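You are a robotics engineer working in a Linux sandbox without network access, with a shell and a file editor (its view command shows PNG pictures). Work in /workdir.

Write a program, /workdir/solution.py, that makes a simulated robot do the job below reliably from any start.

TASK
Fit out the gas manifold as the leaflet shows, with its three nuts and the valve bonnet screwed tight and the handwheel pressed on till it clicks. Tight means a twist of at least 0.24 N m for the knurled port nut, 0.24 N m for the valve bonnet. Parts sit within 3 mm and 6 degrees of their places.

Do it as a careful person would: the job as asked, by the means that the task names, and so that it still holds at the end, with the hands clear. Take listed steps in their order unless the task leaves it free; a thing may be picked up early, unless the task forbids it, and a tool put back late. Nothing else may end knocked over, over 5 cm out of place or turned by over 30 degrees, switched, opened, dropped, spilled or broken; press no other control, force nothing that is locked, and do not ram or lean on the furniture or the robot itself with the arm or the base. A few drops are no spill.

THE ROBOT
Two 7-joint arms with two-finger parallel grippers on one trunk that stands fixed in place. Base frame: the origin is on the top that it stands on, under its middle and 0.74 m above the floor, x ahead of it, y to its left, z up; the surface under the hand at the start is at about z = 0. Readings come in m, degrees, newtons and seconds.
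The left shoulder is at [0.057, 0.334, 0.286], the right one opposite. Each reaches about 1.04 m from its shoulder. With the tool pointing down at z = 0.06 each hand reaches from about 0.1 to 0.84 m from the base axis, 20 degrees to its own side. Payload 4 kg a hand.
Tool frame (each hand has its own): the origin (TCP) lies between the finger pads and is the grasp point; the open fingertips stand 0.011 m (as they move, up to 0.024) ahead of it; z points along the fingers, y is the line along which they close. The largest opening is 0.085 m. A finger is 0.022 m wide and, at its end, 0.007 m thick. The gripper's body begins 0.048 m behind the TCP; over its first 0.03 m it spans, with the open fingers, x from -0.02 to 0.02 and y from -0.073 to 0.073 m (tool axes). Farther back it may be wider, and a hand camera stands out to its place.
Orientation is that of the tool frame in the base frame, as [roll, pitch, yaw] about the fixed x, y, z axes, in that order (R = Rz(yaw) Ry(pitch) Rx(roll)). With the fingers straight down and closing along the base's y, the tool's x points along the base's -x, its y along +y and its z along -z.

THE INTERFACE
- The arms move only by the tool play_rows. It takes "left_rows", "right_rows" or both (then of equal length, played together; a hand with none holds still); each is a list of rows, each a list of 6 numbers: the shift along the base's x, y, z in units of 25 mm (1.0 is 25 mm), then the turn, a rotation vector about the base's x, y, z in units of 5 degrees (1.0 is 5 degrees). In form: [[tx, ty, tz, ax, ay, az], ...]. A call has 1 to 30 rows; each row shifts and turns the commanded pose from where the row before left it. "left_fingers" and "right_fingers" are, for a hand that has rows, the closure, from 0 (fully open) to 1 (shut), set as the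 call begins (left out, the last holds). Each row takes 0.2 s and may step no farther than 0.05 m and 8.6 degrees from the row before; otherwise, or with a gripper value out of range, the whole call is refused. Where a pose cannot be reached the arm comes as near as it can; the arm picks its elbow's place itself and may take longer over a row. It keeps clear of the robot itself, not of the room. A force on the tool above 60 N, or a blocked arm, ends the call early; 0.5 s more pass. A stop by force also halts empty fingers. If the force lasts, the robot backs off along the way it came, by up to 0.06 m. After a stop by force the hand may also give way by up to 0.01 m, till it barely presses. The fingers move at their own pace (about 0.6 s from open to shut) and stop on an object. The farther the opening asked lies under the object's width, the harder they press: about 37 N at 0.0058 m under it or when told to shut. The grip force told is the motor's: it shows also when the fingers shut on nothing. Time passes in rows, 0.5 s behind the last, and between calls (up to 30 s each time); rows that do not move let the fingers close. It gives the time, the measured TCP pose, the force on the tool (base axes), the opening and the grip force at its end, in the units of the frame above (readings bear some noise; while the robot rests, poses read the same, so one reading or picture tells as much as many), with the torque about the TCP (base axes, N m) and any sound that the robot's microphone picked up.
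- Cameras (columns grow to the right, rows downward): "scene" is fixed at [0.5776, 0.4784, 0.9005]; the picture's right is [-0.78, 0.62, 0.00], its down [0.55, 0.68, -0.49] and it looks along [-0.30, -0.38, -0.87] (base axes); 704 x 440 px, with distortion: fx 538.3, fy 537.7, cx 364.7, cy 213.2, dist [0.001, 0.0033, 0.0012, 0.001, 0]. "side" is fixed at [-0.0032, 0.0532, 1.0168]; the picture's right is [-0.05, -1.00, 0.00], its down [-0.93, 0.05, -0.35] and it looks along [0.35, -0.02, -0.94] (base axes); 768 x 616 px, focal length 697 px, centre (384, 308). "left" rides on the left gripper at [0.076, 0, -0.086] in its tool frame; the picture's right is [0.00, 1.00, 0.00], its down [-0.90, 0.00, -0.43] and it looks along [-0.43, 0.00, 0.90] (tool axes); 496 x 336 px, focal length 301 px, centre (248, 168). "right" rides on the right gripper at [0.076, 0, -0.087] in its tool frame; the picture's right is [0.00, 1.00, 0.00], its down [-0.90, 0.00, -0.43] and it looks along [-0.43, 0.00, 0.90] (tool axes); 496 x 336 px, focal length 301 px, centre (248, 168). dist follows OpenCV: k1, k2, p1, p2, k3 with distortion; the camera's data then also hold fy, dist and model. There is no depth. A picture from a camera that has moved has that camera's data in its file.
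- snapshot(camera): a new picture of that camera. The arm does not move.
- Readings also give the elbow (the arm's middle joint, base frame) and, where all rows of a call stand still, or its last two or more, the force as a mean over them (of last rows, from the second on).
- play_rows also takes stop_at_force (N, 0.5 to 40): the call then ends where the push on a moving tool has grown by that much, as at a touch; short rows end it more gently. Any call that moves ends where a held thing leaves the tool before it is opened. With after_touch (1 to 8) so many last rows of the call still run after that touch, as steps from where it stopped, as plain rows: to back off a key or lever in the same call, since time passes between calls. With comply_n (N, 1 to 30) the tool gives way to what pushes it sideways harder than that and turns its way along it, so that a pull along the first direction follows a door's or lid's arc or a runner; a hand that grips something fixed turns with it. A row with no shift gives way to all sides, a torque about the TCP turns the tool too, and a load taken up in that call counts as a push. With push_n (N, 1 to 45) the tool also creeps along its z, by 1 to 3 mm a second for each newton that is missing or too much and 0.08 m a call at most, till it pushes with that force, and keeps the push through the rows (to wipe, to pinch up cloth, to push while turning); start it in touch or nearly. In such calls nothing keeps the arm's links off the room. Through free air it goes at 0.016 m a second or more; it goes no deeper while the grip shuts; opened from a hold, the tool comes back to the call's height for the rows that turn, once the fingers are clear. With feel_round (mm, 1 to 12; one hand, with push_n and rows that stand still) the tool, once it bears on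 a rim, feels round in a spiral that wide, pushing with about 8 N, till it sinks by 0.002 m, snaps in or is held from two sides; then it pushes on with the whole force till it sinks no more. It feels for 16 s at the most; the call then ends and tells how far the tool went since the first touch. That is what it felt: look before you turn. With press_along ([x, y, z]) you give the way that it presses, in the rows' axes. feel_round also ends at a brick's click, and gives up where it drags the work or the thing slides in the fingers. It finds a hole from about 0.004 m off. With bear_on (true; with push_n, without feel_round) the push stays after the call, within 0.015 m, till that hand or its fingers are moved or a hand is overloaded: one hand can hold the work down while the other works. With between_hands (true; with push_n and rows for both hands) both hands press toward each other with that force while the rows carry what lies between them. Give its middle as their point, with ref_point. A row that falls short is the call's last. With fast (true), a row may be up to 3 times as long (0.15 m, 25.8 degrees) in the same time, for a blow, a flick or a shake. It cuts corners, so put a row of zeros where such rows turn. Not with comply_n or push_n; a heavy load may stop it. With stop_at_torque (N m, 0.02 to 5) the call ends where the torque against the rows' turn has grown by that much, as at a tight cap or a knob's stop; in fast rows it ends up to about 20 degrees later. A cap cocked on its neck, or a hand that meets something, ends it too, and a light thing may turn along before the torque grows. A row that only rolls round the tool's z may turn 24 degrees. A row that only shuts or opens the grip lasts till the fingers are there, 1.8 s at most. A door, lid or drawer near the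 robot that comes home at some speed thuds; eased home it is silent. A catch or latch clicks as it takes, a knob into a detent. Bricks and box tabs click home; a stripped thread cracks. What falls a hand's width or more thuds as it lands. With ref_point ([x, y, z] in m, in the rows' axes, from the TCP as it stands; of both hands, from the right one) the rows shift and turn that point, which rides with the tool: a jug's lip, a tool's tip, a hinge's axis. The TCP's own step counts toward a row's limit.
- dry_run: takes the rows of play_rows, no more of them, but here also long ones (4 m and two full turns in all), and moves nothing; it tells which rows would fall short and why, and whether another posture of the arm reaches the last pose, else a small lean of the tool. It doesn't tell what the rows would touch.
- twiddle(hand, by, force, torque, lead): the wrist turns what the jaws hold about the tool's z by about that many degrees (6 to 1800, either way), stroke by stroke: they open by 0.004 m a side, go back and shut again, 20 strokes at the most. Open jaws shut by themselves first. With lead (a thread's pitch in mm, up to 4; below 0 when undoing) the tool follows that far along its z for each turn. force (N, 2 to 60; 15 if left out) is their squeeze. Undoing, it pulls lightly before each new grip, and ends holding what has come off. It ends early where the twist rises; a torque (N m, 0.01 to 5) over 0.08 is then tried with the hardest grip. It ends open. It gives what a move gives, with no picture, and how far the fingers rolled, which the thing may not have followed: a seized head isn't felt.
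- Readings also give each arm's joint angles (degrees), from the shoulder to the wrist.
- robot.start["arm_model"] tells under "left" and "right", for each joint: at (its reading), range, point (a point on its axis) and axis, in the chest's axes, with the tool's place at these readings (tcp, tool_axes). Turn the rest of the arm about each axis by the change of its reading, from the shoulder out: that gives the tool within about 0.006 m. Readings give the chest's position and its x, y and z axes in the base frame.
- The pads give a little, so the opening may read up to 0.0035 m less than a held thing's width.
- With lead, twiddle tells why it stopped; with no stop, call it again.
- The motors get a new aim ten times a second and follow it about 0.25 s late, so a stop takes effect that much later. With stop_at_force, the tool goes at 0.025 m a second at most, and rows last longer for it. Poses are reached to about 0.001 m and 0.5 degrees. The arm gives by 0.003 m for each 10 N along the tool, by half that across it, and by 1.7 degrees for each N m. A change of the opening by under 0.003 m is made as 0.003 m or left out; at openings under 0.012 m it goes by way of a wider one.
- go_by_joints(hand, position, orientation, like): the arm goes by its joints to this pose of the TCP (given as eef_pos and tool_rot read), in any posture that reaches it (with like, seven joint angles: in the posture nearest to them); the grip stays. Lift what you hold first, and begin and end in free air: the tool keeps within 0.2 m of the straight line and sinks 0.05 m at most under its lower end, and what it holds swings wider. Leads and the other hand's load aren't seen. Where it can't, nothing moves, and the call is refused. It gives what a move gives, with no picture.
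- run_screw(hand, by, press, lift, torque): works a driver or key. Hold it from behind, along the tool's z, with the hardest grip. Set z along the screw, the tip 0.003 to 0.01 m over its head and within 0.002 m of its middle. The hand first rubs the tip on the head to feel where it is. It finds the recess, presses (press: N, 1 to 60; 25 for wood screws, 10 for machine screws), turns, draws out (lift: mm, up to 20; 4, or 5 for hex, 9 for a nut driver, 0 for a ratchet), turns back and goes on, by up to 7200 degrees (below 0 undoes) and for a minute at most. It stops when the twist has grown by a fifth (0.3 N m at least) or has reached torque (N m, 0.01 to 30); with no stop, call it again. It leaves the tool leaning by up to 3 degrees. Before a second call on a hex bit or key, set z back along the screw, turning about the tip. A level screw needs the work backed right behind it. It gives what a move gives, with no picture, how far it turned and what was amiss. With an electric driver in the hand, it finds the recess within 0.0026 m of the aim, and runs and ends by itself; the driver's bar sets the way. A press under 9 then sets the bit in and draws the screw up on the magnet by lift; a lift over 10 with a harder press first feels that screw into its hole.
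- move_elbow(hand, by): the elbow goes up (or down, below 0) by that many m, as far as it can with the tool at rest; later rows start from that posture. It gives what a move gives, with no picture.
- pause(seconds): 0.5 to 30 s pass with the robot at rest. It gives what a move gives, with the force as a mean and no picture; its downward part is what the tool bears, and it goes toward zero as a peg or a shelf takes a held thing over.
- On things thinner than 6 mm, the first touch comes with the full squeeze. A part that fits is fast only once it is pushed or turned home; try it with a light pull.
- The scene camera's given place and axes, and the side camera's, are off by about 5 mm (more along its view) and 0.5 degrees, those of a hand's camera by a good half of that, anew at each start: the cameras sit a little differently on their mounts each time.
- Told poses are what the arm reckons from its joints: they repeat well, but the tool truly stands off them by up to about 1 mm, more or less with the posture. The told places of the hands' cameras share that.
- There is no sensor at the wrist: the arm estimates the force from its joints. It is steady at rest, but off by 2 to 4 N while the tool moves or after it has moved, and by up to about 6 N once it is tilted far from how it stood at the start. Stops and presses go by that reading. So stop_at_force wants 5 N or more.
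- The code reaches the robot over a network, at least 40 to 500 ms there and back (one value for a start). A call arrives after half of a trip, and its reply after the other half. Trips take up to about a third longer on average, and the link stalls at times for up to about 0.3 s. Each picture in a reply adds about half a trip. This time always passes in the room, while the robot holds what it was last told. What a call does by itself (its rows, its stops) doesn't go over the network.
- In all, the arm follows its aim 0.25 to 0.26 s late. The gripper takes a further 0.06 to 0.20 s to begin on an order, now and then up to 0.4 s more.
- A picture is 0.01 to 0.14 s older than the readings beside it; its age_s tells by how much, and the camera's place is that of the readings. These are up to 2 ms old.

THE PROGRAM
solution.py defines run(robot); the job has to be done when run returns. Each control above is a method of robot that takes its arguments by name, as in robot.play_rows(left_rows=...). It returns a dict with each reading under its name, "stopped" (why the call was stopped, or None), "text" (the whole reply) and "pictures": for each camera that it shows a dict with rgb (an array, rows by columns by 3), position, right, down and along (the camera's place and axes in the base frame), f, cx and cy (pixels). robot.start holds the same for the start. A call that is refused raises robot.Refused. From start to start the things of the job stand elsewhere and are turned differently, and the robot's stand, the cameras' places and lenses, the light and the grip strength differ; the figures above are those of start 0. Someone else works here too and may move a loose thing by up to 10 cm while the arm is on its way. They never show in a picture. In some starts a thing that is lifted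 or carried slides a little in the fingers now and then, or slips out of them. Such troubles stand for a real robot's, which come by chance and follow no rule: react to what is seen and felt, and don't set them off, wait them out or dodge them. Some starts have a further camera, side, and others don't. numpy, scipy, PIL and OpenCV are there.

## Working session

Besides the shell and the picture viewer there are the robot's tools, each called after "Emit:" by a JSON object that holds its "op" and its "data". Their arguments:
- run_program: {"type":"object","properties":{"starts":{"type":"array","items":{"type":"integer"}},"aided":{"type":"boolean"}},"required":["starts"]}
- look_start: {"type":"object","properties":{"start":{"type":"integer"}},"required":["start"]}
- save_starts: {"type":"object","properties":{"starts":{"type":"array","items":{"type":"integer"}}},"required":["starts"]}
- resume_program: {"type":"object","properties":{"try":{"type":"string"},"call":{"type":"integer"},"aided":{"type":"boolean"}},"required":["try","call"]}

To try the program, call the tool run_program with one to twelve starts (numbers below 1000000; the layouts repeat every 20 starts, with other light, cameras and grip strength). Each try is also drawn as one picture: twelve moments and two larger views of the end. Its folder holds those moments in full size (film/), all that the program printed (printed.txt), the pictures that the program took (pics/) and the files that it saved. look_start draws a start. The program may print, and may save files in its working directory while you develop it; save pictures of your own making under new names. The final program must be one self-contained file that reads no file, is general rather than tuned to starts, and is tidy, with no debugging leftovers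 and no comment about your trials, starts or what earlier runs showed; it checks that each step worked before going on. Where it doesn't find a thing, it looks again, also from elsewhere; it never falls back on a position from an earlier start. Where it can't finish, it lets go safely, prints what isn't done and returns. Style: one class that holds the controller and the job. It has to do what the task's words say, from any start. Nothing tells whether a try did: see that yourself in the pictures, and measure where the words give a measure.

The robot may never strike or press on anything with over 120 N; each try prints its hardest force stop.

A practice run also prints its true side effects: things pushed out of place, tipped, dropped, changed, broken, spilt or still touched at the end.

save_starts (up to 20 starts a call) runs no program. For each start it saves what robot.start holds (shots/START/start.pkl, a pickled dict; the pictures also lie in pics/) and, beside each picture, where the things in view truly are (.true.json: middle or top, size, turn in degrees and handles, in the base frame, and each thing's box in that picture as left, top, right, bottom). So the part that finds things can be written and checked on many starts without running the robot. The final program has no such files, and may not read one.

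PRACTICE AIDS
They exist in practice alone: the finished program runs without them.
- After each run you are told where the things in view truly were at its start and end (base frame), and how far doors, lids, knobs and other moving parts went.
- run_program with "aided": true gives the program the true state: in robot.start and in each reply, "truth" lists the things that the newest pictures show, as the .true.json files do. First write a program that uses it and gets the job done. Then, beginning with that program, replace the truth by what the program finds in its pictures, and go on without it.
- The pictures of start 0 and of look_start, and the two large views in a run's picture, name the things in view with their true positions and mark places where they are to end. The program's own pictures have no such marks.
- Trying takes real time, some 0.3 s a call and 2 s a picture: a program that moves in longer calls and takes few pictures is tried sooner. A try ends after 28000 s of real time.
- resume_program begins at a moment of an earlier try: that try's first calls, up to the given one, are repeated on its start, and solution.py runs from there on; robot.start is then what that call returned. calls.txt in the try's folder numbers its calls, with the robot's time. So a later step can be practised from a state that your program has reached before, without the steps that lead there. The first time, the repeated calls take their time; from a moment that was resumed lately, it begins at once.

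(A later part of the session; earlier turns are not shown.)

```bash
cd /workdir; cat src/40_handle.py
```

```text
    # ------------------------------------------------------------------ picking up

    def check_hold(self, hand, shows=True):
        """Raise if the part that a hand should hold has left its fingers."""
        held = self.held[hand]
        if held is not None and (abs(self.opening(hand) - held.width) > 0.003 or not shows):
            self.held[hand] = None
            self.last_seen[held.kind] = self.position(hand)
            self.log("LOST", held.kind, self.position(hand), self.opening(hand))  # DEV
            raise RuntimeError(f"the {held.kind} is not in the fingers")

    @staticmethod
    def in_tool(thing, place, axes, width):
        """A thing as it is held by fingers that are width apart."""
        held = body(thing.kind, (thing.centre - place) @ axes, thing.axis @ axes)
        held.width = width
        return held

    @staticmethod
    def upright_pitch(held):
        """The tool's pitch at which a held part stands upright."""
        return np.degrees(np.arctan2(held.axis[0], -held.axis[2]))

    @staticmethod
    def headings_across(thing):
        """The headings at which the fingers close at right angles to a thing's axis."""
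        facing = np.degrees(np.arctan2(thing.axis[1], thing.axis[0]))
        return np.arange(0, 360, 10) if tilt_of(thing.axis) < 1 else facing + np.array([0, 180])

    @staticmethod
    def in_base(held, place, axes):
        return body(held.kind, place + axes @ held.centre, axes @ held.axis)

    def grasp_options(self, hand, thing, point, choices, width):
        """Grasp poses and their costs, which are infinite where a grasp is blocked or too slight.

        A choice is a heading, a pitch, and how far the point lies off the pads' middle line and
        behind the fingertips.
        """
        tip, away = tip_reach(width), READY[OTHER[hand]]
        poses = poses_placing(np.c_[choices[:, 2], 0 * choices[:, 2], tip - choices[:, 3]], point,
                              choices[:, :2])
        slope = np.radians(choices[:, 1])
        poses[:, 2] = np.maximum(poses[:, 2], self.floor_height(thing.centre) + 0.0002
                                 + tip * np.cos(slope) + HALF_PAD * np.abs(np.sin(slope)))
        barrel = thing.centre + thing.shape.barrel[:, None] * thing.axis
        local = (barrel - poses[:, None, :3]) @ tool_axes(poses)
        depths = np.minimum(tip - local[..., 2], HALF_PAD - 0.0005 - np.abs(local[..., 0]))
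        gripped = 0.0005 * (depths > 0.0005).sum(axis=1)
        usable = np.flatnonzero(gripped >= min(0.004, 0.0003 * len(barrel)))
        for way, opening, gap in ((poses, width, 0.0), (poses, width + 0.014, 0.0),
                                  (backed_off(poses), width + 0.014, 0.003)):
            usable = usable[self.clearance(hand, way[usable], opening, None, [thing], away) > gap]
        leeway = self.clearance(hand, shifted(poses[usable], 0.007 * UP), width + 0.02, None, [thing], away)
        costs = np.full(len(poses), np.inf)
        lacks = (0.008 - leeway, 0.008 - gripped[usable], 3 * (0.004 - depths[usable].max(axis=1)))
        costs[usable] = (400 * np.maximum(lacks, 0).sum(axis=0) + 100 * np.abs(choices[usable, 2])
                         + np.abs(choices[usable, 1]) / 40)
        return poses, costs

    def can_carry(self, hand, thing, grasp, held, goals):
        """Whether there is a way to a grasp on a thing, and from it to one of the goals."""
        away = READY[OTHER[hand]]
        return (len(goals) > 0
                and self.route(hand, self.aim[hand], backed_off(grasp), held.width + 0.014, None, (), away)
                and any(self.route(hand, shifted(grasp, LIFT * UP), goal, held.width, held, [thing], away)
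                        for goal in goals))

    def seating_poses(self, hand, held, port):
        """The poses at all headings that hold a part upright on its port, with their clearances."""
        angles = combinations(range(0, 360, 15), [self.upright_pitch(held)])
        poses = poses_placing(held.centre, np.r_[self.port(port).centre[:2], held.shape.rest], angles)
        away = READY[OTHER[hand]]
        return poses, np.minimum(self.clearance(hand, poses, held.width, other_at=away) + 0.001,
                                 self.clearance(hand, poses, held.width + 0.012, None, self.stack(port), away))

    def fitting_grasp(self, thing, port, steepest):
        """A hand and pose that take a part so that it can go straight on its port, or None."""
        form, width = thing.shape, 2 * thing.shape.radius
        point = thing.centre + form.pinch * thing.axis
        choices = combinations(self.headings_across(thing), range(-steepest, steepest + 1, 5),
                               (0.0, -0.006, 0.006) if steepest > 20 else (0.0,),
                               (0.0, -0.0015, -0.003, -0.0045))
        options = []
        for rank, hand in enumerate(self.hands_for(thing.centre)):
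            poses, costs = self.grasp_options(hand, thing, point, choices, width)
            axes = thing.axis @ tool_axes(poses)
            after = np.abs(np.degrees(np.arctan2(axes[:, 0], -axes[:, 2])))
            costs += (self.effort(hand, poses) + rank - 1000 * choices[:, 3]
                      + (after + np.abs(choices[:, 1])) / 4)
            costs[after > steepest + 1] = np.inf
            options += [(costs[index], hand, poses[index]) for index in costs.argsort()[:20]]
        for cost, hand, pose in sorted(options, key=lambda option: option[0]):
            if np.isfinite(cost):
                held = self.in_tool(thing, pose[:3], tool_axes(pose), width)
                seated, gaps = self.seating_poses(hand, held, port)
                above = shifted(seated[gaps > 0], (0.06 - form.foot) * UP)
                if len(above) > 2 and self.can_carry(hand, thing, pose, held, above[::len(above) // 3]):
                    self.log("grasp", hand, pose, self.upright_pitch(held), cost)  # DEV
                    return hand, pose
        return None

    def pick(self, hand, thing, pose, width):
        """Grasp a part at a pose, after a last look at it, and lift it clear."""
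        self.use(hand)
        self.set_fingers(hand, width + 0.014)
        back = -BACK_OFF * tool_axes(pose)[:, 2]
        if not self.travel(hand, shifted(pose, back)):
            raise RuntimeError(f"there is no way to the {thing.kind}")
        view = self.snap(hand)
        again = self.relocate([view], thing, 0.003, [thing.stand] if thing.stand else [])
        self.log("  last look", again.centre - thing.centre, again.score, view.tcp - self.aim[hand][:3])  # DEV
        self.last_seen[thing.kind] = thing.centre
        if again.score < 0.42 * thing.score:
            raise RuntimeError(f"the {thing.kind} is no longer where it was seen")
        self.take_up_pose(hand)
        pose = np.r_[pose[:3] + again.centre - thing.centre, self.aim[hand][3], pose[4]]
        self.go(hand, shifted(pose, back * 0.8))
        if not self.play(hand, [pose], step=0.004, stop_at_force=8.0):
            if np.linalg.norm(self.aim[hand][:3] - pose[:3]) > 0.003:
                self.go(hand, shifted(pose, back))
                raise RuntimeError(f"the fingers met something on the way to the {thing.kind}")
        soft = thing.kind == "ring" and thing.stand is None  # only its peg keeps a ring round
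        if soft and self.touch_down(hand, 0.003, 6.0, 0.001):
            self.go(hand, shifted(self.aim[hand], 0.001 * UP))
        self.set_fingers(hand, width - (0.005 if soft else 0.006))
        self.log("  gripped", self.opening(hand), self.position(hand) - pose[:3], self.reading[hand + "_grip_force"])  # DEV
        if not -0.003 - 0.004 * soft < self.opening(hand) - width < 0.003:
            self.set_fingers(hand, max(self.opening(hand), width) + 0.014)
            self.go(hand, shifted(pose, back))
            raise RuntimeError(f"the fingers missed the {thing.kind}")
        held = self.held[hand] = self.in_tool(again, self.position(hand), tool_axes(pose),
                                              self.opening(hand))
        held.centre[1] = 0.0
        self.forget(thing)
        self.go(hand, shifted(pose, LIFT * UP), step=0.012)
        self.check_hold(hand)
        if soft:
            self.measure_held(hand, self.snap(hand))
        self.log("  lifted", held.centre, self.check_held(hand))  # DEV

    def measure_held(self, hand, view):
        """See how the part sits in the fingers now; gives its body in the base frame."""
        self.check_hold(hand)
        held = self.held[hand]
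        expected = self.in_base(held, view.tcp, view.tool)
        if held.kind == "ring" and held.width < 2 * held.shape.radius - 0.002:  # squashed out of shape
            green = self.colours_at(view, self.tint(view, "green"), expected.centre + grid(0.008, 0.001))
            self.log("  green", (green > 0.6).mean(), self.check_held(hand))  # DEV
            self.check_hold(hand, (green > 0.6).mean() > 0.03)
            return expected
        pivot = expected.centre + (held.shape.pinch + held.shape.top) / 2 * expected.axis
        fits = []
        for swing, slide in ((0, 4), (0, 16), *((swing, 10) for swing in (-4, 4, -10, 10, -20, 20, -36, 36))):
            turn = about(view.tool[:, 1], swing)
            guess = body(held.kind, pivot + turn @ (expected.centre - pivot), turn @ expected.axis)
            slides = np.outer(np.arange(-slide, slide + 0.1, 0.5) / 1000, view.tool[:, 2])
            guess.centre += self.best_shift([view], [guess], slides)[0]
            fits.append(self.refine([view], guess, (0.0005, 0.0005, 0.002),
                                    (0.3, 6.0 if swing else 1.0, 0.3), (), view.tool))
        found = max(fits, key=lambda fit: fit.score + 0.1 * (fit is fits[0]))
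        if found.score < FAIR_SCORE:
            found = expected
        seen = self.in_tool(found, view.tcp, view.tool, held.width)
        self.log("  held", seen.centre, seen.axis, "was", held.centre, [round(float(f.score), 2) for f in fits], self.check_held(hand))  # DEV
        held.centre, held.axis = seen.centre, seen.axis
        return found

    # ------------------------------------------------------------------ setting down

    def free_spots(self, hand, near, without):
        """Bare places on the board where a hand can pick from straight above, nearest first."""
        spots = self.kit_point(combinations(np.arange(-0.16, 0.081, 0.04),
                                            np.arange(-0.32, 0.321, 0.04), (BOARD[1][2],)))
        above = poses_placing((0, 0, 0.03), spots, np.tile((90.0 * SIDE[hand], 0.0), (len(spots), 1)))
        round_about = spots[:, None] + grid(0.04, 0.02, (0.008,))
        spots = spots[(self.room(round_about, without).min(axis=1) > 0.0075)
                      & (self.clearance(hand, above, 0.06, None, without, READY[OTHER[hand]]) > 0.005)]
        return spots[apart(spots, near).argsort()]

    def resting_poses(self, hand, held, pitch, spots, without=()):
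        """Clear poses with this pitch that hold a part over one of the spots, the best first."""
        choices = combinations(range(len(spots)), range(0, 360, 20))
        level = np.r_[0, 0, 0, 0, pitch]
        axes, fingers = tool_axes(level), tool_balls(held.width)
        height = max(resting_height(held.shape, tilt_of(axes @ held.axis)),
                     ((held.centre - fingers[:, :3]) @ axes[2] + fingers[:, 3]).max())
        places = spots[choices[:, 0].astype(int)] + (height + 0.001) * UP
        poses = poses_placing(held.centre, places, np.c_[choices[:, 1], np.full(len(choices), pitch)])
        away = READY[OTHER[hand]]
        poses = poses[self.clearance(hand, poses, held.width, None, without, away) > 0.0005]
        for way in (backed_off, lambda poses: shifted(poses, 0.03 * UP)):
            poses = poses[self.clearance(hand, way(poses), held.width + 0.014, None, without, away) > 0.012]
        cost = self.effort(hand, poses)
        if len(poses) and tilt_of(axes @ held.axis) > 45:
            cost -= 4 * self.ways_to_raise(poses[:, :3] + tool_axes(poses) @ held.centre,
                                           tool_axes(poses) @ held.axis, without)
        return shifted(poses[cost.argsort()], 0.025 * UP)

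    def ways_to_raise(self, centres, axes, without):
        """For each way that a part might lie: how many steep grasps could reach it from its top."""
        facing = np.degrees(np.arctan2(axes[:, 1], axes[:, 0]))
        count = 0
        for hand, (turn, pitch) in itertools.product(SIDE, ((0, 50), (180, -35))):
            poses = poses_placing((0, 0, 0.035), centres, np.c_[facing + turn, np.full(len(axes), pitch)])
            count += np.minimum(*(self.clearance(hand, way, 0.04, None, without, READY[OTHER[hand]])
                                  for way in (poses, backed_off(poses)))) > 0.005
        return count

    def set_down(self, hand, pitches):
        """Put the held part on a free spot of the board, with the tool at one of the pitches."""
        held = self.held[hand]
        spots = self.free_spots(hand, self.aim[hand][:3], ())
        if not any(self.travel(hand, pose) for pitch in pitches for some in (spots[:8], spots[8:])
                   for pose in self.resting_poses(hand, held, pitch, some)[:24:4]):
            raise RuntimeError(f"there is no place to put the {held.kind} down")
        seen = self.measure_held(hand, self.snap(hand))
        lowest = min(seen.centre[2] - resting_height(held.shape, tilt_of(seen.axis)), self.lowest(hand))
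        self.touch_down(hand, lowest - self.floor_height(seen.centre) - 0.0003)
        left = self.let_go(hand)
        if left.kind in TUBES.values() and tilt_of(left.axis) < 5:
            place = np.r_[left.centre[:2], BOARD[1][2] + resting_height(left.shape, 0)]
            left = body(left.kind, place, stand=body("bare spot", place))
        self.loose.append(left)

    def empty_hands(self):
        """Put down whatever is held: standing if that can be done, or else lying."""
        for hand, held in self.held.items():
            if held is not None:
                self.check_hold(hand)
                pitches = self.upright_pitch(held) + np.array([0, 90, -90, 180, -180])
                self.set_down(hand, [*pitches[np.abs(pitches) < 61], 0])

    def lowest(self, hand):
        centres, radii = arm_balls(hand, self.aim[hand][None], self.opening(hand))
        return (centres[0, :, 2] - radii).min()

    def let_go(self, hand):
        """Open the fingers and draw them away; gives the body of the part as it was left."""
        self.check_hold(hand)
        pose, held = self.aim[hand], self.held[hand]
        left = self.in_base(held, pose[:3], tool_axes(pose))
        left.score = 1.0
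        self.held[hand] = None
        self.last_seen[held.kind] = left.centre
        self.set_fingers(hand, held.width + 0.012)
        self.go(hand, backed_off(pose), step=0.012)
        return left

    def turning_plans(self, hand, thing):
        """Ways to grasp a part and set it down again, standing or lying, each with its cost."""
        form, tilt = thing.shape, tilt_of(thing.axis)
        steady = min(0.6 * np.degrees(np.arctan2(form.radius, -form.foot)), 25)
        across = self.headings_across(thing)
        grips = [(across, 2 * form.radius, form.barrel.mean())]
        if thing.kind in TUBES.values() and tilt > 1:
            grips += [(across, 2 * form.radius, along) for along in (-0.025, 0.025)]
        if abs(tilt - 90) < 8 and thing.kind != "bonnet":
            grips.append((across + 90, form.top - form.foot, form.barrel.mean()))
        spots_on_pad = combinations((-0.006, 0.0, 0.006) if tilt < 1 else np.linspace(-0.009, 0.009, 7),
                                    np.linspace(-0.005, 0.007, 7))
        for headings, width, along in grips:
            choices = np.array([(*angles, *spot) for angles in combinations(headings, PITCHES)
                                for spot in spots_on_pad])
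            poses, costs = self.grasp_options(hand, thing, thing.centre + along * thing.axis,
                                              choices, width)
            axes = tool_axes(poses)
            centres = ((thing.centre - poses[:, None, :3]) @ axes)[:, 0]
            for pitch in PITCHES:
                up = tool_axes(np.r_[0, 0, 0, 0, pitch])[2]
                after = np.degrees(np.arccos(np.clip(thing.axis @ axes @ up, -1, 1)))
                corner = tip_reach(width) * up[2] - HALF_PAD * abs(up[0])
                drop = np.maximum(centres @ up - resting_height(form, after) - corner + 0.001, 0)
                stands = (after < steady) & (thing.kind not in TUBES.values())
                total = costs + 700 * drop + abs(pitch) / 40 + np.select(
                    [drop > 0.003, stands, np.abs(after - 90) < 6, after > 170],
                    [np.inf, 2 * after / steady, 20, 30], np.inf)
                best = total.reshape(-1, len(spots_on_pad)).argmin(axis=1)
                for index in best + len(spots_on_pad) * np.arange(len(best)):
                    if np.isfinite(total[index]):
                        yield SimpleNamespace(cost=total[index], hand=hand, pose=poses[index],
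                                              width=width, pitch=pitch, stands=stands[index])

    def turning_plan(self, thing):
        """The best way to take a part to a free spot, standing if possible; None if there is none."""
        hands = self.hands_for(thing.centre)
        spots = {hand: self.free_spots(hand, thing.centre, [thing])[::3] for hand in hands}
        plans = sorted((plan for hand in hands for plan in self.turning_plans(hand, thing)),
                       key=lambda plan: plan.cost + 1.5 * hands.index(plan.hand))
        for stands in (True, False):
            for plan in [plan for plan in plans if plan.stands == stands][:30]:
                held = self.in_tool(thing, plan.pose[:3], tool_axes(plan.pose), plan.width)
                goals = self.resting_poses(plan.hand, held, plan.pitch, spots[plan.hand], [thing])
                if self.can_carry(plan.hand, thing, plan.pose, held, goals[:12:4]):
                    self.log("turning plan", vars(plan), held.centre)  # DEV
                    return plan
        return None

    def fetch(self, kind, port):
        """Get a part of a kind into a hand so that it can be held upright; gives that hand."""
        near = self.port(port).centre
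        for _ in range(5):
            thing = self.locate(kind, near)
            grasp = self.fitting_grasp(thing, port, 20)
            plan = None if grasp else self.turning_plan(thing)
            if not grasp and not (plan and plan.stands):
                grasp = self.fitting_grasp(thing, port, 55)
            if grasp:
                self.pick(grasp[0], thing, grasp[1], 2 * thing.shape.radius)
                return grasp[0]
            if not plan:
                raise RuntimeError(f"no grasp was found for the {kind}")
            self.pick(plan.hand, thing, plan.pose, plan.width)
            self.set_down(plan.hand, [plan.pitch])
            near = self.last_seen[kind]
        raise RuntimeError(f"the {kind} could not be stood upright")
```

```bash
cd /workdir; cat src/50_job.py; cat build.py; cat dev.py
```

```text
    # ------------------------------------------------------------------ fitting

    def bring_to(self, hand, port):
        """Carry the held part to just above what it goes on; gives the pose that would seat it."""
        stack, held = self.stack(port), self.held[hand]
        guide = max(stack, key=lambda thing: thing.centre[2] + thing.shape.top)
        entry = guide.centre + guide.shape.top * UP
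        rise = entry[2] - held.shape.foot - held.shape.rest
        seated, gaps = self.seating_poses(hand, held, port)
        back = -tool_axes(seated)[..., 0] * (1, 1, 0)
        for share in (0.3, 0.6, 1.0):
            aside = shifted(seated, (rise + 0.018) * UP + 0.04 * share * back)
            gaps = np.minimum(gaps, self.clearance(hand, aside, held.width, held) - 0.002)
        cost = self.effort(hand, aside) - 400 * np.minimum(gaps, 0.012)
        if not any(gaps[index] > 0 and self.travel(hand, aside[index]) for index in cost.argsort()):
            raise RuntimeError(f"there is no way to the {port} port")
        view = self.snap(hand)
        seen = self.measure_held(hand, view)
        found = self.relocate([view], guide, 0.003, [*(t for t in stack if t is not guide), seen])
        self.log("  guide", guide.kind, found.centre - guide.centre, found.score)  # DEV
        if found.score > FAIR_SCORE:
            entry = entry + found.centre - guide.centre
        self.take_up_pose(hand)
        above = poses_placing(held.centre + held.shape.foot * held.axis, entry + 0.004 * UP,
                              np.r_[self.aim[hand][3], self.upright_pitch(held)])
        self.go(hand, np.r_[above[:2], max(above[2], self.aim[hand][2]), above[3:]], above, step=0.012)
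        self.line_up(hand, above[:3])
        self.log("  above", self.position(hand) - above[:3], self.check_line(hand, port))  # DEV
        return shifted(above, -(rise + 0.004) * UP)

    def insert(self, hand, port):
        """Lower the held part into its place and let go of it."""
        kind = self.held[hand].kind
        for _ in range(3):
            seated = self.bring_to(hand, port)
            start = self.aim[hand]
            if self.lower(hand, seated):
                break
            self.go(hand, np.r_[self.aim[hand][:2], start[2] + 0.008, start[3:]], step=0.008)
        else:
            self.stack(port)[-1].checked = False
            raise RuntimeError(f"the {kind} does not go into place at the {port} port")
        left = self.let_go(hand)
        self.fitted[port].append(body(kind, np.r_[left.centre[:2], left.shape.rest]))

    def lower(self, hand, seated):
        """Go down to the pose that seats the held part, feeling for the way; True once there."""
        def short():
            return self.position(hand)[2] - seated[2]

        kind = self.held[hand].kind
        if kind == "ring":
            self.touch_down(hand, self.lowest(hand) - PORT_TOP - 0.001)
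            self.line_up(hand, seated[:3])
            self.log("  down", self.check_line(hand, None))  # DEV
            return True
        self.touch_down(hand, short() + 0.002)
        self.log("  down", short(), self.reading[hand + "_wrist_force"], self.check_line(hand, None))  # DEV
        if kind in TUBES.values() and short() > 0.03:
            if not self.hop_round(hand):
                return False
            self.touch_down(hand, short() + 0.002)
        self.check_hold(hand)
        if short() > 0.003:
            self.feel_round(hand)
            self.touch_down(hand, max(short(), 0) + 0.002)
            self.log("  felt", short(), self.check_line(hand, None))  # DEV
        return short() < 0.003

    def hop_round(self, hand):
        """Try a tube at places round about, lifting it between them: rubbing would tip the ferrule."""
        clear = shifted(self.aim[hand], 0.004 * UP)
        for hop in HOPS @ tool_axes(np.r_[clear[:4], 0])[:, :2].T:
            self.go(hand, np.r_[self.aim[hand][:2], clear[2:]], shifted(clear, hop))
            self.line_up(hand, clear[:3] + hop)
            stopped = self.touch_down(hand, 0.012, 6.0, 0.0015)
            self.log("  hop", hop, stopped, self.position(hand) - clear[:3], self.check_line(hand, None))  # DEV
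            if self.position(hand)[2] < clear[2] - 0.0085:
                return True
        return False

    def feel_round(self, hand):
        self.command("play_rows", **{hand + "_rows": [STILL] * 3}, push_n=10.0, feel_round=3.0,
                     press_along=[0.0, 0.0, -1.0])
        self.log("  feel", str(self.reading["stopped"])[:80])  # DEV
        self.take_up_pose(hand)
        self.check_hold(hand)

    def press_on(self, hand, thing):
        """Push the handwheel down its stem with the shut fingertips, and listen for the click."""
        above = np.r_[thing.centre[:2], thing.centre[2] + thing.shape.top + tip_reach(0.0) + 0.01,
                      self.aim[hand][3], 0]
        self.set_fingers(hand, 0.0)
        if not self.travel(hand, above):
            raise RuntimeError("there is no way to the handwheel")
        self.touch_down(hand, 0.036, 34.0)
        thing.clicked = any(sound in self.reading["text"] for sound in ("snap", "click"))
        self.go(hand, shifted(above, 0.02 * UP), step=0.012)

    def screw_tight(self, hand, thing):
        """Run a nut or the bonnet down its thread and tighten it with a measured twist."""
        form, width = thing.shape, 2 * thing.shape.radius
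        pose = np.r_[thing.centre[:2], form.seat + form.foot - 0.002 + tip_reach(width), 0, 0]
        pose[3] = SIDE[hand] * posture(hand, pose)[0][6] + STROKE / 2
        self.set_fingers(hand, width + 0.012)
        if not self.travel(hand, shifted(pose, BACK_OFF * UP)):
            raise RuntimeError(f"there is no way to the {thing.kind}")
        pose[3] = self.aim[hand][3]
        self.go(hand, shifted(pose, (thing.centre[2] - form.seat) * UP), step=0.004, stop_at_force=8.0)
        twist = 0.0
        for _ in range(9):
            if thing.centre[2] > form.seat:
                self.stroke(hand, thing, pose)
            else:
                twist = self.tighten(hand, thing, pose)
                if twist >= TIGHT:
                    break
                if twist < TIGHT * 0.6:
                    self.stroke(hand, thing, pose)
        self.go(hand, shifted(self.aim[hand], BACK_OFF * UP), step=0.012)
        if twist < TIGHT:
            raise RuntimeError(f"the {thing.kind} does not get tight")

    def roll_to(self, hand, heading):
        return self.play(hand, [np.r_[self.aim[hand][:3], heading, self.aim[hand][4]]], turn=22.0)

    def stroke(self, hand, thing, pose):
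        """Turn a threaded part by one full roll of the wrist, in a light grip that slips at the end."""
        form, width = thing.shape, 2 * thing.shape.radius
        self.roll_to(hand, pose[3])
        self.go(hand, shifted(pose, (thing.centre[2] - form.seat) * UP))
        self.line_up(hand, pose[:3])
        self.set_fingers(hand, width - 0.002)
        self.roll_to(hand, pose[3] - STROKE)
        self.log("  stroke", self.position(hand), self.reading[hand + "_wrist_force"], self.reading[hand + "_torque"][2], self.reading[hand + "_grip_force"], self.reading[hand + "_joint angles"], self.check_line(hand, None, thing))  # DEV
        self.set_fingers(hand, width + 0.012)
        thing.centre[2] = max(form.seat, thing.centre[2] - (form.rest - form.seat) * STROKE / THREAD_TURN)

    def tighten(self, hand, thing, pose):
        """A slow turn with the hardest grip, which slips at a safe twist; gives the twist reached."""
        def twists(steps):
            for _ in range(steps):
                self.play(hand, [self.aim[hand] - (0, 0, 0, 5, 0)])
                yield self.reading[hand + "_torque"][2]

        width = 2 * thing.shape.radius
        self.roll_to(hand, pose[3] - STROKE + 70)
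        self.line_up(hand, pose[:3])
        free = list(twists(3))
        self.set_fingers(hand, width - 0.008)
        gripped = list(twists(8))
        self.set_fingers(hand, width + 0.012)
        self.log("  tighten", free, gripped, self.check_line(hand, None, thing))  # DEV
        return np.mean(sorted(gripped)[-3:]) - np.mean(free)

    def verify(self, hand, port):
        """Look at the part last put on a port; gives whether it shows, and whether it sits right."""
        *beneath, thing = self.stack(port)
        kind, slants, reach, tilt_limit = thing.kind, (20, 35), 0.004, 6.0
        if kind == "ring":  # its outline merges with its mirror image in the bore
            kind, slants, reach, tilt_limit = "ring's hole", (12, 20), 0.002, 13.0
        expected = body(kind, np.r_[beneath[0].centre[:2], thing.shape.seat])
        self.set_fingers(hand, FULL_OPENING)
        views = []
        for slant in slants:
            views.append(self.look(hand, expected.centre + thing.shape.top * UP / 2, 0.17, slant, views))
        shift = self.best_shift(views, [expected], grid(reach, 0.0005, np.arange(-4, 8) * 0.001), beneath)[0]
        found = self.refine(views, body(kind, expected.centre + shift), 0.002, 0.6 * tilt_limit, beneath)
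        aside, high = (found.centre - expected.centre) * (1, 1, 0), found.centre[2] - thing.shape.seat
        self.log("verify", thing.kind, port, aside[:2], high, tilt_of(found.axis), found.score, self.check(found))  # DEV
        shows = found.score > (GOOD_SCORE if thing.kind == "ring" else FAIR_SCORE)
        if not (shows and abs(high) < 0.0026 and tilt_of(found.axis) < tilt_limit
                and np.linalg.norm(aside) < (0.0025 if kind == "ferrule" else reach + 0.0015)):
            return shows, False
        thing.centre = expected.centre
        if kind in THREADED:  # the manifold slides a little while they are turned
            self.kit_origin = self.kit_origin + aside
            for part in itertools.chain(*self.fitted.values()):
                part.centre = part.centre + aside
        return True, True

    def square_up(self, hand, port, take_off=False):
        """Close the fingers on the part last put on a port, from two sides in turn, to centre it.

        Over a ring they slide on the port's rim and sweep in whatever of it stands out.  With
        take_off they lift the part off the port instead.  Gives whether they met it.
        """
        seat, *_, thing = self.stack(port)
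        width = 2 * thing.shape.radius
        if thing.kind == "ring":
            tips, wide, narrow = PORT_TOP - 0.0025, width + 0.003, width - 0.005
        else:
            tips = max(thing.centre[2] + thing.shape.pinch, PORT_TOP + 0.001)
            wide, narrow = width + 0.016, width - 0.003
        pose = np.r_[seat.centre[:2], tips + tip_reach(width), self.aim[hand][3], 0]
        self.set_fingers(hand, wide)
        for _ in range(2):
            pose[3] += SIDE[hand] * np.copysign(90, posture(hand, pose)[0][6])
            if not self.travel(hand, shifted(pose, BACK_OFF * UP)):
                raise RuntimeError(f"there is no way to the {port} port")
            self.line_up(hand, pose[:3])
            self.touch_down(hand, self.position(hand)[2] - pose[2])
            self.set_fingers(hand, narrow)
            met = self.opening(hand) > width - 0.0015
            self.log("  square up", met, self.opening(hand), self.position(hand) - pose[:3], self.reading[hand + "_wrist_force"], self.check_line(hand, None, thing))  # DEV
            if met and take_off:
                self.held[hand] = self.in_tool(thing, self.position(hand), tool_axes(pose), self.opening(hand))
                self.go(hand, shifted(self.aim[hand], BACK_OFF * UP), step=0.003, stop_at_force=8.0)
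                break
            if met:
                self.touch_down(hand, 0.004)
            self.set_fingers(hand, wide)
            self.go(hand, shifted(self.aim[hand], BACK_OFF * UP), step=0.012)
        return met

    def fell_into_place(self, kind, port):
        """Whether a part that slipped from the fingers over its port has dropped onto it."""
        seat, lost = self.port(port).centre, self.last_seen.get(kind, np.zeros(3))
        if lost[2] < PORT_TOP or apart(lost, seat) > 0.04:
            return False
        self.last_seen[kind] = lost * (1, 1, 0)
        self.fitted[port].append(body(kind, np.r_[seat[:2], SHAPES[kind].rest]))
        there = False
        try:
            there = self.square_up(self.in_use, port)
            if kind == "ring":
                there = self.verify(self.in_use, port)[0]
        finally:
            if not there:
                self.fitted[port].pop()
        self.log("fell into place", there)  # DEV
        return there

    def fit(self, kind, port):
        """Carry out one step of the leaflet, or go on with it where it was left."""
        stack = self.fitted[port]
        self.empty_hands()
        if not (stack and stack[-1].kind == kind or self.fell_into_place(kind, port)):
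            self.insert(self.fetch(kind, port), port)
        hand, thing = self.in_use, stack[-1]
        for last in (False, False, True):
            if kind == "ring":
                self.square_up(hand, port)
            elif kind in THREADED:
                self.screw_tight(hand, thing)
            elif kind == "handwheel" and not thing.clicked:
                self.press_on(hand, thing)
            there, sits_right = self.verify(hand, port)
            thing.checked = sits_right and (thing.clicked or kind != "handwheel")
            if thing.checked:
                return
            take_off = last and not (sits_right or thing.clicked or kind in (*THREADED, "ring"))
            if kind != "ring":
                there = self.square_up(hand, port, take_off)
            if take_off or not there:
                self.last_seen[kind] = stack.pop().centre * (1, 1, 0)
                break
        raise RuntimeError(f"the {kind} does not sit right at the {port} port")

    def to_do(self):
        return [(kind, port) for kind, port in STEPS
                if not any(thing.kind == kind and thing.checked for thing in self.fitted[port])]

    def recover(self):
        """After a failed step: bring both hands into free air and put down what is held."""
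        for hand in SIDE:
            if self.clearance(hand, self.aim[hand][None], self.opening(hand), self.held[hand])[0] < 0.01:
                self.play(hand, [shifted(self.aim[hand], 0.04 * UP)], step=0.004, stop_at_force=15.0)
        with contextlib.suppress(RuntimeError):
            self.empty_hands()

    def attempt(self, action, *arguments):
        """Try something once; True if it worked.  Raises only when it has failed many times."""
        try:
            action(*arguments)
        except RuntimeError as trouble:
            self.log("TROUBLE", trouble)  # DEV
            self.recover()
            self.failures[action.__name__, arguments] += 1
            if self.failures[action.__name__, arguments] >= TRIES:
                raise
            return False
        return True

    def prepare(self):
        for hand in SIDE:
            self.make_ready(hand)
        self.find_manifold()
        frames = [self.calibrate(hand) for hand in SIDE]
        self.kit_origin, self.kit_yaw = (np.mean(values, axis=0) for values in zip(*frames))

    def take_inventory(self):
        self.read_stores()
        self.survey(SCATTERED, self.kit_point((-0.2, 0.45, 0)))

    def run(self):
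        try:
            for action in (self.prepare, self.take_inventory):
                while not self.attempt(action):
                    continue
            while self.to_do():
                self.log("STEP", self.to_do()[0])  # DEV
                self.attempt(self.fit, *self.to_do()[0])
        except RuntimeError as trouble:
            print(f"Stopped: {trouble}.")
            print("Not done:", ", ".join(f"{kind} at {port}" for kind, port in self.to_do()))
        else:
            print("The manifold is fitted out.")
        for hand in SIDE:
            if not self.attempt(self.park, hand):
                self.attempt(self.park, hand)


def run(robot):
    ManifoldJob(robot).run()
import sys,glob
src=''.join(open(f).read() for f in sorted(glob.glob('/workdir/src/*.py')))
if len(sys.argv)>1 and sys.argv[1]=='final':
    src=''.join(l for l in src.splitlines(True) if not l.rstrip().endswith('# DEV'))
else:
    src+=open('/workdir/dev.py').read()
    if len(sys.argv)>1 and sys.argv[1]=='resume':
        import pickle
        with open(glob.glob(f'/workdir/runs/{sys.argv[2]}*/states.pkl')[0],'rb') as f:
            while True:
                st=pickle.load(f)
                if st[0]==int(sys.argv[3]): break
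        src+=f'_STATE={pickle.dumps(st)!r}\n'
    elif len(sys.argv)>1: src+=open(sys.argv[1]).read()
compile(src,'solution.py','exec')
open('/workdir/solution.py','w').write(src); print(len(src.splitlines()),'lines')


# ---- development wrapper: logs only, the truth is never given to the job
import pickle, time, traceback, re as _re
np.set_printoptions(precision=4, suppress=True, linewidth=250)
_NAMES = {"ring's hole": 'ring', 'ring': 'ring', 'ferrule': 'ferrule', 'copper pipe': 'copper', 'ceramic tube': 'ceramic', 'blanking rod': 'rod', 'nut': 'nut', 'poppet': 'poppet', 'bonnet': 'bonnet', 'handwheel': 'handwheel', 'port': 'manifold', 'vent': 'manifold'}
class _Spy:
    def __init__(s, robot):
        s.r = robot; s.start = robot.start if 'left_eef_pos' in robot.start else robot.pause(seconds=0.5); s.Refused = robot.Refused; s.truth = robot.start.get('truth') or []; s.n = 0; s.t = 0; s.tn = 0
    def __getattr__(s, name):
        def call(**k):
            s.n += 1
            r = getattr(s.r, name)(**k)
            s.t = r.get('time', s.t)
            if r.get('truth'): s.truth = r['truth']; s.tn = s.n
            heard = [l for l in r['text'].split('\n') if 'heard' in l]
            if r['stopped'] or heard:
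                with open('log.txt', 'a') as f: print(f'   [{s.n} {name}]', str(r['stopped'])[:110], heard, file=f)
            return r
        return call
def _log(self, *a):
    if a[0] == 'STEP':
        with open('states.pkl', 'ab') as f: pickle.dump((self.robot.n, {k: v for k, v in self.__dict__.items() if k not in ('robot', 'reading', 'prepare', 'take_inventory')}), f)
    t = ' '.join(str(x) for x in a)
    t = _re.sub(r'np\.(float|int)\d+\(([^)]*)\)', r'\2', t)
    t = _re.sub(r'(\d\.\d{4})\d+', r'\1', t)
    with open('log.txt', 'a') as f: print(f'{self.robot.n} p{len(_VIEWS)} {self.robot.t:.0f}s', _re.sub(' +', ' ', t), file=f)
_VIEWS = []
def _keep(self, view, picture):
    ok, png = cv2.imencode('.jpg', picture['rgb'], [cv2.IMWRITE_JPEG_QUALITY, 97, cv2.IMWRITE_JPEG_SAMPLING_FACTOR, cv2.IMWRITE_JPEG_SAMPLING_FACTOR_444])
    _VIEWS.append(1)
    with open('views.pkl', 'ab') as f:
        pickle.dump(dict(n=self.robot.n, hand=view.hand, pic={k: v for k, v in picture.items() if k != 'rgb'}, jpg=png, opening=view.opening, tcp=view.tcp, truth=self.robot.truth,
            state=dict(mount=self.mount, white=self.white, kit_origin=self.kit_origin, kit_yaw=self.kit_yaw, aim=self.aim,
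                 loose=[(t.kind, t.centre, t.axis, t.stand and (t.stand.kind, t.stand.centre), t.score) for t in self.loose], fitted={p: [(t.kind, t.centre) for t in v] for p, v in self.fitted.items()},
                 held={h: v and (v.kind, v.centre, v.axis, v.width) for h, v in self.held.items()})), f)
def _near(self, kind, p):
    c = [t for t in self.robot.truth if _NAMES[kind] in t['name']]
    return min(c, key=lambda t: np.linalg.norm(np.array(t['centre']) - p)) if c else None
def _check(self, thing):
    t = _near(self, thing.kind, thing.centre)
    return '' if t is None else f"| TRUE {t['centre']} tilt {t.get('tilt')} err {((thing.centre - t['centre']) * 1000).round(1)}"
def _check_held(self, hand):
    t = _near(self, self.held[hand].kind, self.position(hand))
    return '' if t is None else f"| TRUE held {(t['centre'] - self.position(hand)) @ self.orientation(hand)} tilt {t.get('tilt')} age {self.robot.n - self.robot.tn}"
def _check_line(self, hand, port, thing=None):
    t = _near(self, (thing or self.held[hand]).kind, self.position(hand))
    return '' if t is None else f"| TRUE {t['centre']} tilt {t.get('tilt')} yaw {t['yaw']} age {self.robot.n - self.robot.tn}"
ManifoldJob.log, ManifoldJob.keep, ManifoldJob.check, ManifoldJob.check_held, ManifoldJob.check_line = _log, _keep, _check, _check_held, _check_line
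def run(robot):
    job = ManifoldJob(_Spy(robot))
    if '_STATE' in globals():
        job.robot.n, state = pickle.loads(_STATE); job.__dict__.update(state)
        job.prepare = job.take_inventory = lambda: None
        job.reading = job.robot.pause(seconds=0.5)
        for t in job.loose + sum(job.fitted.values(), []): t.shape = SHAPES[t.kind]
        for k, v in ManifoldJob(job.robot).__dict__.items(): job.__dict__.setdefault(k, v)
    try: job.run()
    except Exception:
        job.log(traceback.format_exc()); raise
    job.log('END cpu', time.process_time())
```

```bash
cd /workdir; cp -r src tmp/src_before_026; cat ed.py; cat t10.py | head -50; python build.py final; awk 'length>100{print FILENAME": "FNR": "length}' solution.py | wc -l; sed -n 290,302p solution.py >/dev/null; grep -n "def apply_calibration" -A8 src/20_vision.py
```

```text
def sub(p,a,b):
    p='/workdir/src/'+p if p[0].isdigit() else p
    s=open(p).read(); assert s.count(a)==1,(p,a,s.count(a)); open(p,'w').write(s.replace(a,b))
def cut(p,start,end,new):
    p='/workdir/src/'+p if p[0].isdigit() else p
    s=open(p).read(); a=s.index(start); b=s.index(end,a) if end else len(s); open(p,'w').write(s[:a]+new+s[b:])
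from off import *
j=job(records('018_start17')[30]); j.aim={h:READY[h].copy() for h in SIDE}
for thing in (body('poppet',[0.4981,-0.325,0.0082],[0.9921,0.0108,0.1254]),body('bonnet',[0.5231,-0.4048,0.0165],[0.5597,0.554,-0.6163]),body('handwheel',[0.25,-0.3,0.0192],[0,0,-1]),body('nut',[0.25,0.2,0.0222],[0,0,-1]),body('nut',[0.47,0.2,0.0282],[1,0,0]),body('ferrule',[0.45,0.1,0.0202],[0,1,0]),body('copper pipe',[0.25,0.2,0.0163],[1,0,0]),body('copper pipe',[0.45,0.0,0.0163],[0,1,0]),body('ring',[0.25,0.2,0.0119])):
  print('=====',thing.kind)
  for step in range(4):
    j.loose=[t for t in j.loose if t.kind!=thing.kind]+[thing]; t=time.time()
    port='VENT' if thing.kind in ('poppet','bonnet','handwheel') else 'GAS'
    g=j.fitting_grasp(thing,port,20); plan=None if g else j.turning_plan(thing)
    if not g and not (plan and plan.stands): g=j.fitting_grasp(thing,port,55)
    if g or not plan: print(' ->', bool(g), round(time.time()-t,1)); break
    held=j.in_tool(thing,plan.pose[:3],tool_axes(plan.pose),plan.width); j.aim[plan.hand]=shifted(plan.pose,LIFT*UP); j.forget(thing)
    spots=j.free_spots(plan.hand,j.aim[plan.hand][:3],()); P=j.resting_poses(plan.hand,held,plan.pitch,spots[:8])
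    if not len(P): P=j.resting_poses(plan.hand,held,plan.pitch,spots[8:])
    b=j.in_base(held,P[0][:3]-0.026*UP,tool_axes(P[0])); j.aim[plan.hand]=READY[plan.hand].copy()
    ax=UP*np.sign(b.axis[2]) if plan.stands else unit(b.axis*(1,1,0)); thing=body(thing.kind,np.r_[b.centre[:2],0.01+resting_height(b.shape,tilt_of(ax))],np.abs(ax) if plan.stands else ax); print('  now',thing.centre,thing.axis,round(time.time()-t,1))
  j.forget(thing)
1754 lines
53
17:    def apply_calibration(self, view):
18-        mount = self.mount[view.hand]
19-        view.place = view.told_place + view.tool @ mount[:3]
20-        view.axes = view.told_axes @ Rotation.from_rotvec(view.tool @ mount[3:]).as_matrix().T
21-        view.rgb = cv2.GaussianBlur(view.raw * self.white[view.hand], (0, 0), 0.6)
22-        view.tints = {}
23-
24-    @staticmethod
25-    def project(view, points):
```

```bash
cd /workdir; awk 'length>100{print FNR": "length": "$0}' solution.py; cat tmp/src_before_026/../../t25.py | head -30; ls runs | tail -15
```

```text
218: 148:         barrel=np.arange(thick.min(), thick.max(), 0.0005), section=section, normals=unit(sides[:, ::-1] * (1, -1)), creases=creases, unseen=unseen,
220: 101:         foot=section[:, 1].min(), top=section[:, 1].max(), seat=seat, rest=seat + sinks, pinch=pinch)
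340: 101:         return Rotation.from_euler("xyz", self.reading[hand + "_tool_rot"], degrees=True).as_matrix()
345: 101:         heading, pitch = np.degrees(np.arctan2((-axes[0, 1], axes[2, 0]), (axes[1, 1], -axes[2, 2])))
465: 101:         return body("vent" if name == "VENT" else "port", self.kit_point((0, PORTS[name], PORT_TOP)))
665: 101:             facing = [((r * out + z * axis) * (eye - points)).sum(1) > 0 for r, z in (before, after)]
817: 106:         far, near = grid(0.021, 0.0007, np.arange(-5, 6) * 0.003), grid(0.005, 0.0005, (-0.002, 0, 0.002))
818: 102:         for shifts, reach in ((far, 1), (far, 1), (near, 1), *[(None, r) for r in (2, 1.5, 1, 1, 1)]):
866: 102:             gaps = self.clearance(hand, poses[batch], self.opening(hand), other_at=READY[OTHER[hand]])
932: 102:         board = self.kit_point(combinations((-0.1, -0.08, 0.08), np.linspace(-0.2, 0.2, 21), (0.01,)))
933: 102:         greys = [self.colours_at(view, view.raw, board)[self.in_sight(view, board)] for view in views]
948: 102:         """Masks of where a picture shows the work area: all of it, less the plate, less the label."""
952: 102:         lines = ends[:, :, None] + np.linspace(0, 0.55, 20)[:, None] * (view.place - ends)[:, :, None]
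954: 101:         shown = ((self.room(lines, lying).min(axis=-1) > 0.005) & self.in_sight(view, ends, 0, 0.006)
961: 103:         return [cv2.resize(mask.astype(np.uint8), (columns, rows), interpolation=cv2.INTER_NEAREST) > 0
990: 102:                 spots = [(pixel, None, strength) for pixel, strength in self.steel_spots(view, plain)]
1003: 102:                     if not 1.7 * form.radius < size < 1.2 * np.hypot(2 * form.radius, length) + 0.003:
1029: 110:             glints = [bonnet for bonnet in self.known("bonnet") if apart(bonnet.centre, thing.centre) < 0.023]
1070: 103:         stored += [body("blanking rod", place, stand=body("rack hole", place)) for place in places[3:]]
1077: 101:                 kinds, points = ["ring"], thing.centre + 0.8 * (rim_points(thing)[:8] - thing.centre)
1079: 104:                 kinds, points = TUBES.values(), thing.centre + np.linspace(-0.01, 0.03, 9)[:, None] * UP
1082: 104:                     self.in_sight(view, points)] for view in views] + [[0.0]]).mean() for kind in kinds}
1198: 108:         leeway = self.clearance(hand, shifted(poses[usable], 0.007 * UP), width + 0.02, None, [thing], away)
1209: 107:                 and self.route(hand, self.aim[hand], backed_off(grasp), held.width + 0.014, None, (), away)
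1210: 106:                 and any(self.route(hand, shifted(grasp, LIFT * UP), goal, held.width, held, [thing], away)
1216: 102:         poses = poses_placing(held.centre, np.r_[self.port(port).centre[:2], held.shape.rest], angles)
1219: 111:                                  self.clearance(hand, poses, held.width + 0.012, None, self.stack(port), away))
1242: 104:                 if len(above) > 2 and self.can_carry(hand, thing, pose, held, above[::len(above) // 3]):
1287: 103:         if held.kind == "ring" and held.width < 2 * held.shape.radius - 0.002:  # squashed out of shape
1288: 105:             green = self.colours_at(view, self.tint(view, "green"), expected.centre + grid(0.008, 0.001))
1293: 110:         for swing, slide in ((0, 4), (0, 16), *((swing, 10) for swing in (-4, 4, -10, 10, -20, 20, -36, 36))):
1313: 102:         above = poses_placing((0, 0, 0.03), spots, np.tile((90.0 * SIDE[hand], 0.0), (len(spots), 1)))
1316: 103:                       & (self.clearance(hand, above, 0.06, None, without, READY[OTHER[hand]]) > 0.005)]
1327: 102:         poses = poses_placing(held.centre, places, np.c_[choices[:, 1], np.full(len(choices), pitch)])
1331: 108:             poses = poses[self.clearance(hand, way(poses), held.width + 0.014, None, without, away) > 0.012]
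1343: 106:             poses = poses_placing((0, 0, 0.035), centres, np.c_[facing + turn, np.full(len(axes), pitch)])
1356: 104:         lowest = min(seen.centre[2] - resting_height(held.shape, tilt_of(seen.axis)), self.lowest(hand))
1398: 104:         spots_on_pad = combinations((-0.006, 0.0, 0.006) if tilt < 1 else np.linspace(-0.009, 0.009, 7),
1423: 102:         """The best way to take a part to a free spot, standing if possible; None if there is none."""
1478: 103:         self.go(hand, np.r_[above[:2], max(above[2], self.aim[hand][2]), above[3:]], above, step=0.012)
1519: 103:         """Try a tube at places round about, lifting it between them: rubbing would tip the ferrule."""
1555: 103:         self.go(hand, shifted(pose, (thing.centre[2] - form.seat) * UP), step=0.004, stop_at_force=8.0)
1574: 104:         """Turn a threaded part by one full roll of the wrist, in a light grip that slips at the end."""
1582: 106:         thing.centre[2] = max(form.seat, thing.centre[2] - (form.rest - form.seat) * STROKE / THREAD_TURN)
1585: 102:         """A slow turn with the hardest grip, which slips at a safe twist; gives the twist reached."""
1601: 101:         """Look at the part last put on a port; gives whether it shows, and whether it sits right."""
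1610: 105:             views.append(self.look(hand, expected.centre + thing.shape.top * UP / 2, 0.17, slant, views))
1611: 109:         shift = self.best_shift(views, [expected], grid(reach, 0.0005, np.arange(-4, 8) * 0.001), beneath)[0]
1612: 105:         found = self.refine(views, body(kind, expected.centre + shift), 0.002, 0.6 * tilt_limit, beneath)
1613: 102:         aside, high = (found.centre - expected.centre) * (1, 1, 0), found.centre[2] - thing.shape.seat
1649: 111:                 self.held[hand] = self.in_tool(thing, self.position(hand), tool_axes(pose), self.opening(hand))
1708: 105:             if self.clearance(hand, self.aim[hand][None], self.opening(hand), self.held[hand])[0] < 0.01:
1709: 101:                 self.play(hand, [shifted(self.aim[hand], 0.04 * UP)], step=0.004, stop_at_force=15.0)
from t24 import *
for i in map(int,sys.argv[1:]):
    j,t=case(i); t0=time.time()
    j.forget(*(o for o in j.loose if o is not t and (body_distance(o.centre,t)<0.7*o.shape.radius or (j.kit_coordinates(o.centre)[0]>0.115 and abs(j.kit_coordinates(o.centre)[1])<0.2))))
    port={'ring':'GAS',**{v:k for k,v in TUBES.items()}}.get(t.kind,'VENT')
    g=j.fitting_grasp(t,port,20); pl=None if g else j.turning_plan(t); g2=None if g else j.fitting_grasp(t,port,55)
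    print(i,t.kind,j.kit_coordinates(t.centre).round(3),'|',g and g[1].round(3),pl and (pl.pose.round(3),round(pl.width,3),pl.pitch),g2 and g2[1].round(3),f'{time.time()-t0:.0f}s',flush=True)
022_start29
022_start30
022_start32
022_start34
022_start35
022_start36
023_start29
024_start22
024_start29
024_start32
024_start34
025_start22
025_start29
025_start32
025_start34
```

```bash
cd /workdir; time python t10.py 2>&1 | cut -c1-170 | grep -v "^  resolve" | head -60
```

```text
===== poppet
turning plan {'cost': np.float64(20.725), 'hand': 'right', 'pose': array([  0.5041,  -0.3249,   0.0298, 180.6237,   0.    ]), 'width': np.float64(0.013800000000000002), '
  now [ 0.4046 -0.2502  0.0173] [0.5   0.866 0.   ] 0.6
turning plan {'cost': np.float64(2.250000143956271), 'hand': 'right', 'pose': array([  0.4114,  -0.2385,   0.0367, 240.    , -35.    ]), 'width': np.float64(0.01380000000
  now [ 0.4046 -0.2102  0.0234] [0. 0. 1.] 1.3
grasp right [  0.4046  -0.2102   0.0525 340.       0.    ] 0.0 2.486660439542569
 -> True 0.6
===== bonnet
turning plan {'cost': np.float64(21.125), 'hand': 'right', 'pose': array([ 0.5164, -0.4115,  0.0464, 44.7068, -5.    ]), 'width': np.float64(0.0355), 'pitch': -40, 'stand
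  now [ 0.4445 -0.2902  0.0282] [ 0.1736  0.9848 -0.    ] 0.8
turning plan {'cost': np.float64(2.25), 'hand': 'right', 'pose': array([ 0.4461, -0.2812,  0.0437, 80.    , 50.    ]), 'width': np.float64(0.0355), 'pitch': -40, 'stands'
  now [ 0.4446 -0.2502  0.031 ] [0. 0. 1.] 2.7
grasp right [  0.4446  -0.2502   0.0383 330.       0.    ] 0.0 2.395820628859504
 -> True 0.7
===== handwheel
turning plan {'cost': np.float64(22.125), 'hand': 'right', 'pose': array([  0.2626,  -0.3   ,   0.0345, 180.    , -40.    ]), 'width': np.float64(0.0412), 'pitch': 45, 's
  now [ 0.3645 -0.2902  0.031 ] [-0.5    0.866 -0.   ] 0.2
turning plan {'cost': np.float64(2.25), 'hand': 'right', 'pose': array([  0.3562,  -0.2757,   0.0462, 300.    , -45.    ]), 'width': np.float64(0.0412), 'pitch': 45, 'sta
  now [ 0.3646 -0.2502  0.0192] [0. 0. 1.] 0.7
grasp right [  0.3646  -0.2502   0.0367 340.       0.    ] 0.0 2.3522701561818615
 -> True 0.6
===== nut
turning plan {'cost': np.float64(30.125), 'hand': 'left', 'pose': array([0.2523, 0.2   , 0.0486, 0.    , 5.    ]), 'width': np.float64(0.0355), 'pitch': 0, 'stands': np.F
  now [0.2048 0.03   0.0282] [ 0.5    0.866 -0.   ] 0.4
turning plan {'cost': np.float64(2.25), 'hand': 'left', 'pose': array([  0.2125,   0.0433,   0.0467, 240.    , -40.    ]), 'width': np.float64(0.0355), 'pitch': 50, 'stan
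  now [ 0.2445 -0.2901  0.0221] [0. 0. 1.] 0.8
grasp right [  0.2475  -0.2849   0.0366 240.     -15.    ] -15.000000000000002 12.643832587139368
 -> True 0.1
===== nut
turning plan {'cost': np.float64(20.0), 'hand': 'left', 'pose': array([0.4698, 0.2   , 0.0465, 0.    , 0.    ]), 'width': np.float64(0.0355), 'pitch': 0, 'stands': np.Fal
  now [0.2048 0.03   0.0282] [0.5   0.866 0.   ] 1.3
turning plan {'cost': np.float64(2.25), 'hand': 'left', 'pose': array([  0.2125,   0.0433,   0.0467, 240.    , -40.    ]), 'width': np.float64(0.0355), 'pitch': 50, 'stan
  now [ 0.2445 -0.2901  0.0221] [0. 0. 1.] 0.8
grasp right [  0.2475  -0.2849   0.0366 240.     -15.    ] -15.000000000000002 12.643832587139368
 -> True 0.1
===== ferrule
turning plan {'cost': np.float64(3.8994974390440422), 'hand': 'right', 'pose': array([  0.45  ,   0.1066,   0.0408, 270.    , -10.    ]), 'width': np.float64(0.0195), 'pi
  now [ 0.4046 -0.2102  0.0168] [0. 0. 1.] 2.0
grasp right [  0.4046  -0.2102   0.0393 340.       0.    ] 0.0 2.5732624427911794
 -> True 0.5
===== copper pipe
turning plan {'cost': np.float64(20.125), 'hand': 'left', 'pose': array([0.2516, 0.2   , 0.0359, 0.    , 5.    ]), 'width': np.float64(0.011699999999999999), 'pitch': 0, 
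  now [0.2048 0.03   0.0163] [0.5   0.866 0.   ] 0.7
turning plan {'cost': np.float64(20.0), 'hand': 'left', 'pose': array([ 0.2048,  0.0299,  0.0359, 60.    ,  0.    ]), 'width': np.float64(0.011699999999999999), 'pitch': 
grasp left [  0.2179   0.0526   0.0367 240.     -35.    ] 54.99999999999999 30.531378506280177
 -> True 1.3
===== copper pipe
turning plan {'cost': np.float64(20.25), 'hand': 'right', 'pose': array([  0.4516,  -0.0001,   0.0259, 360.    ,  10.    ]), 'width': np.float64(0.0772), 'pitch': 0, 'sta
  now [ 0.2448 -0.0101  0.0163] [ 0.342   0.9397 -0.    ] 19.4
turning plan {'cost': np.float64(20.0), 'hand': 'right', 'pose': array([  0.2447,  -0.0102,   0.0359, 250.    ,   0.    ]), 'width': np.float64(0.011699999999999999), 'pi
grasp right [  0.2537   0.0145   0.0367 250.     -35.    ] 55.0 30.907582292767984
 -> True 2.0
===== ring
turning plan {'cost': np.float64(5.114229665462741), 'hand': 'left', 'pose': array([  0.2458,   0.2015,   0.0356, 160.    ,  -5.    ]), 'width': np.float64(0.019), 'pitch
  now [0.2449 0.1099 0.0119] [0. 0. 1.] 0.3
grasp left [  0.2449   0.1099   0.0347 350.       0.    ] 0.0 7.2336309657078335
 -> True 0.1
real	0m38.454s
user	0m38.409s
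sys	0m0.190s
```

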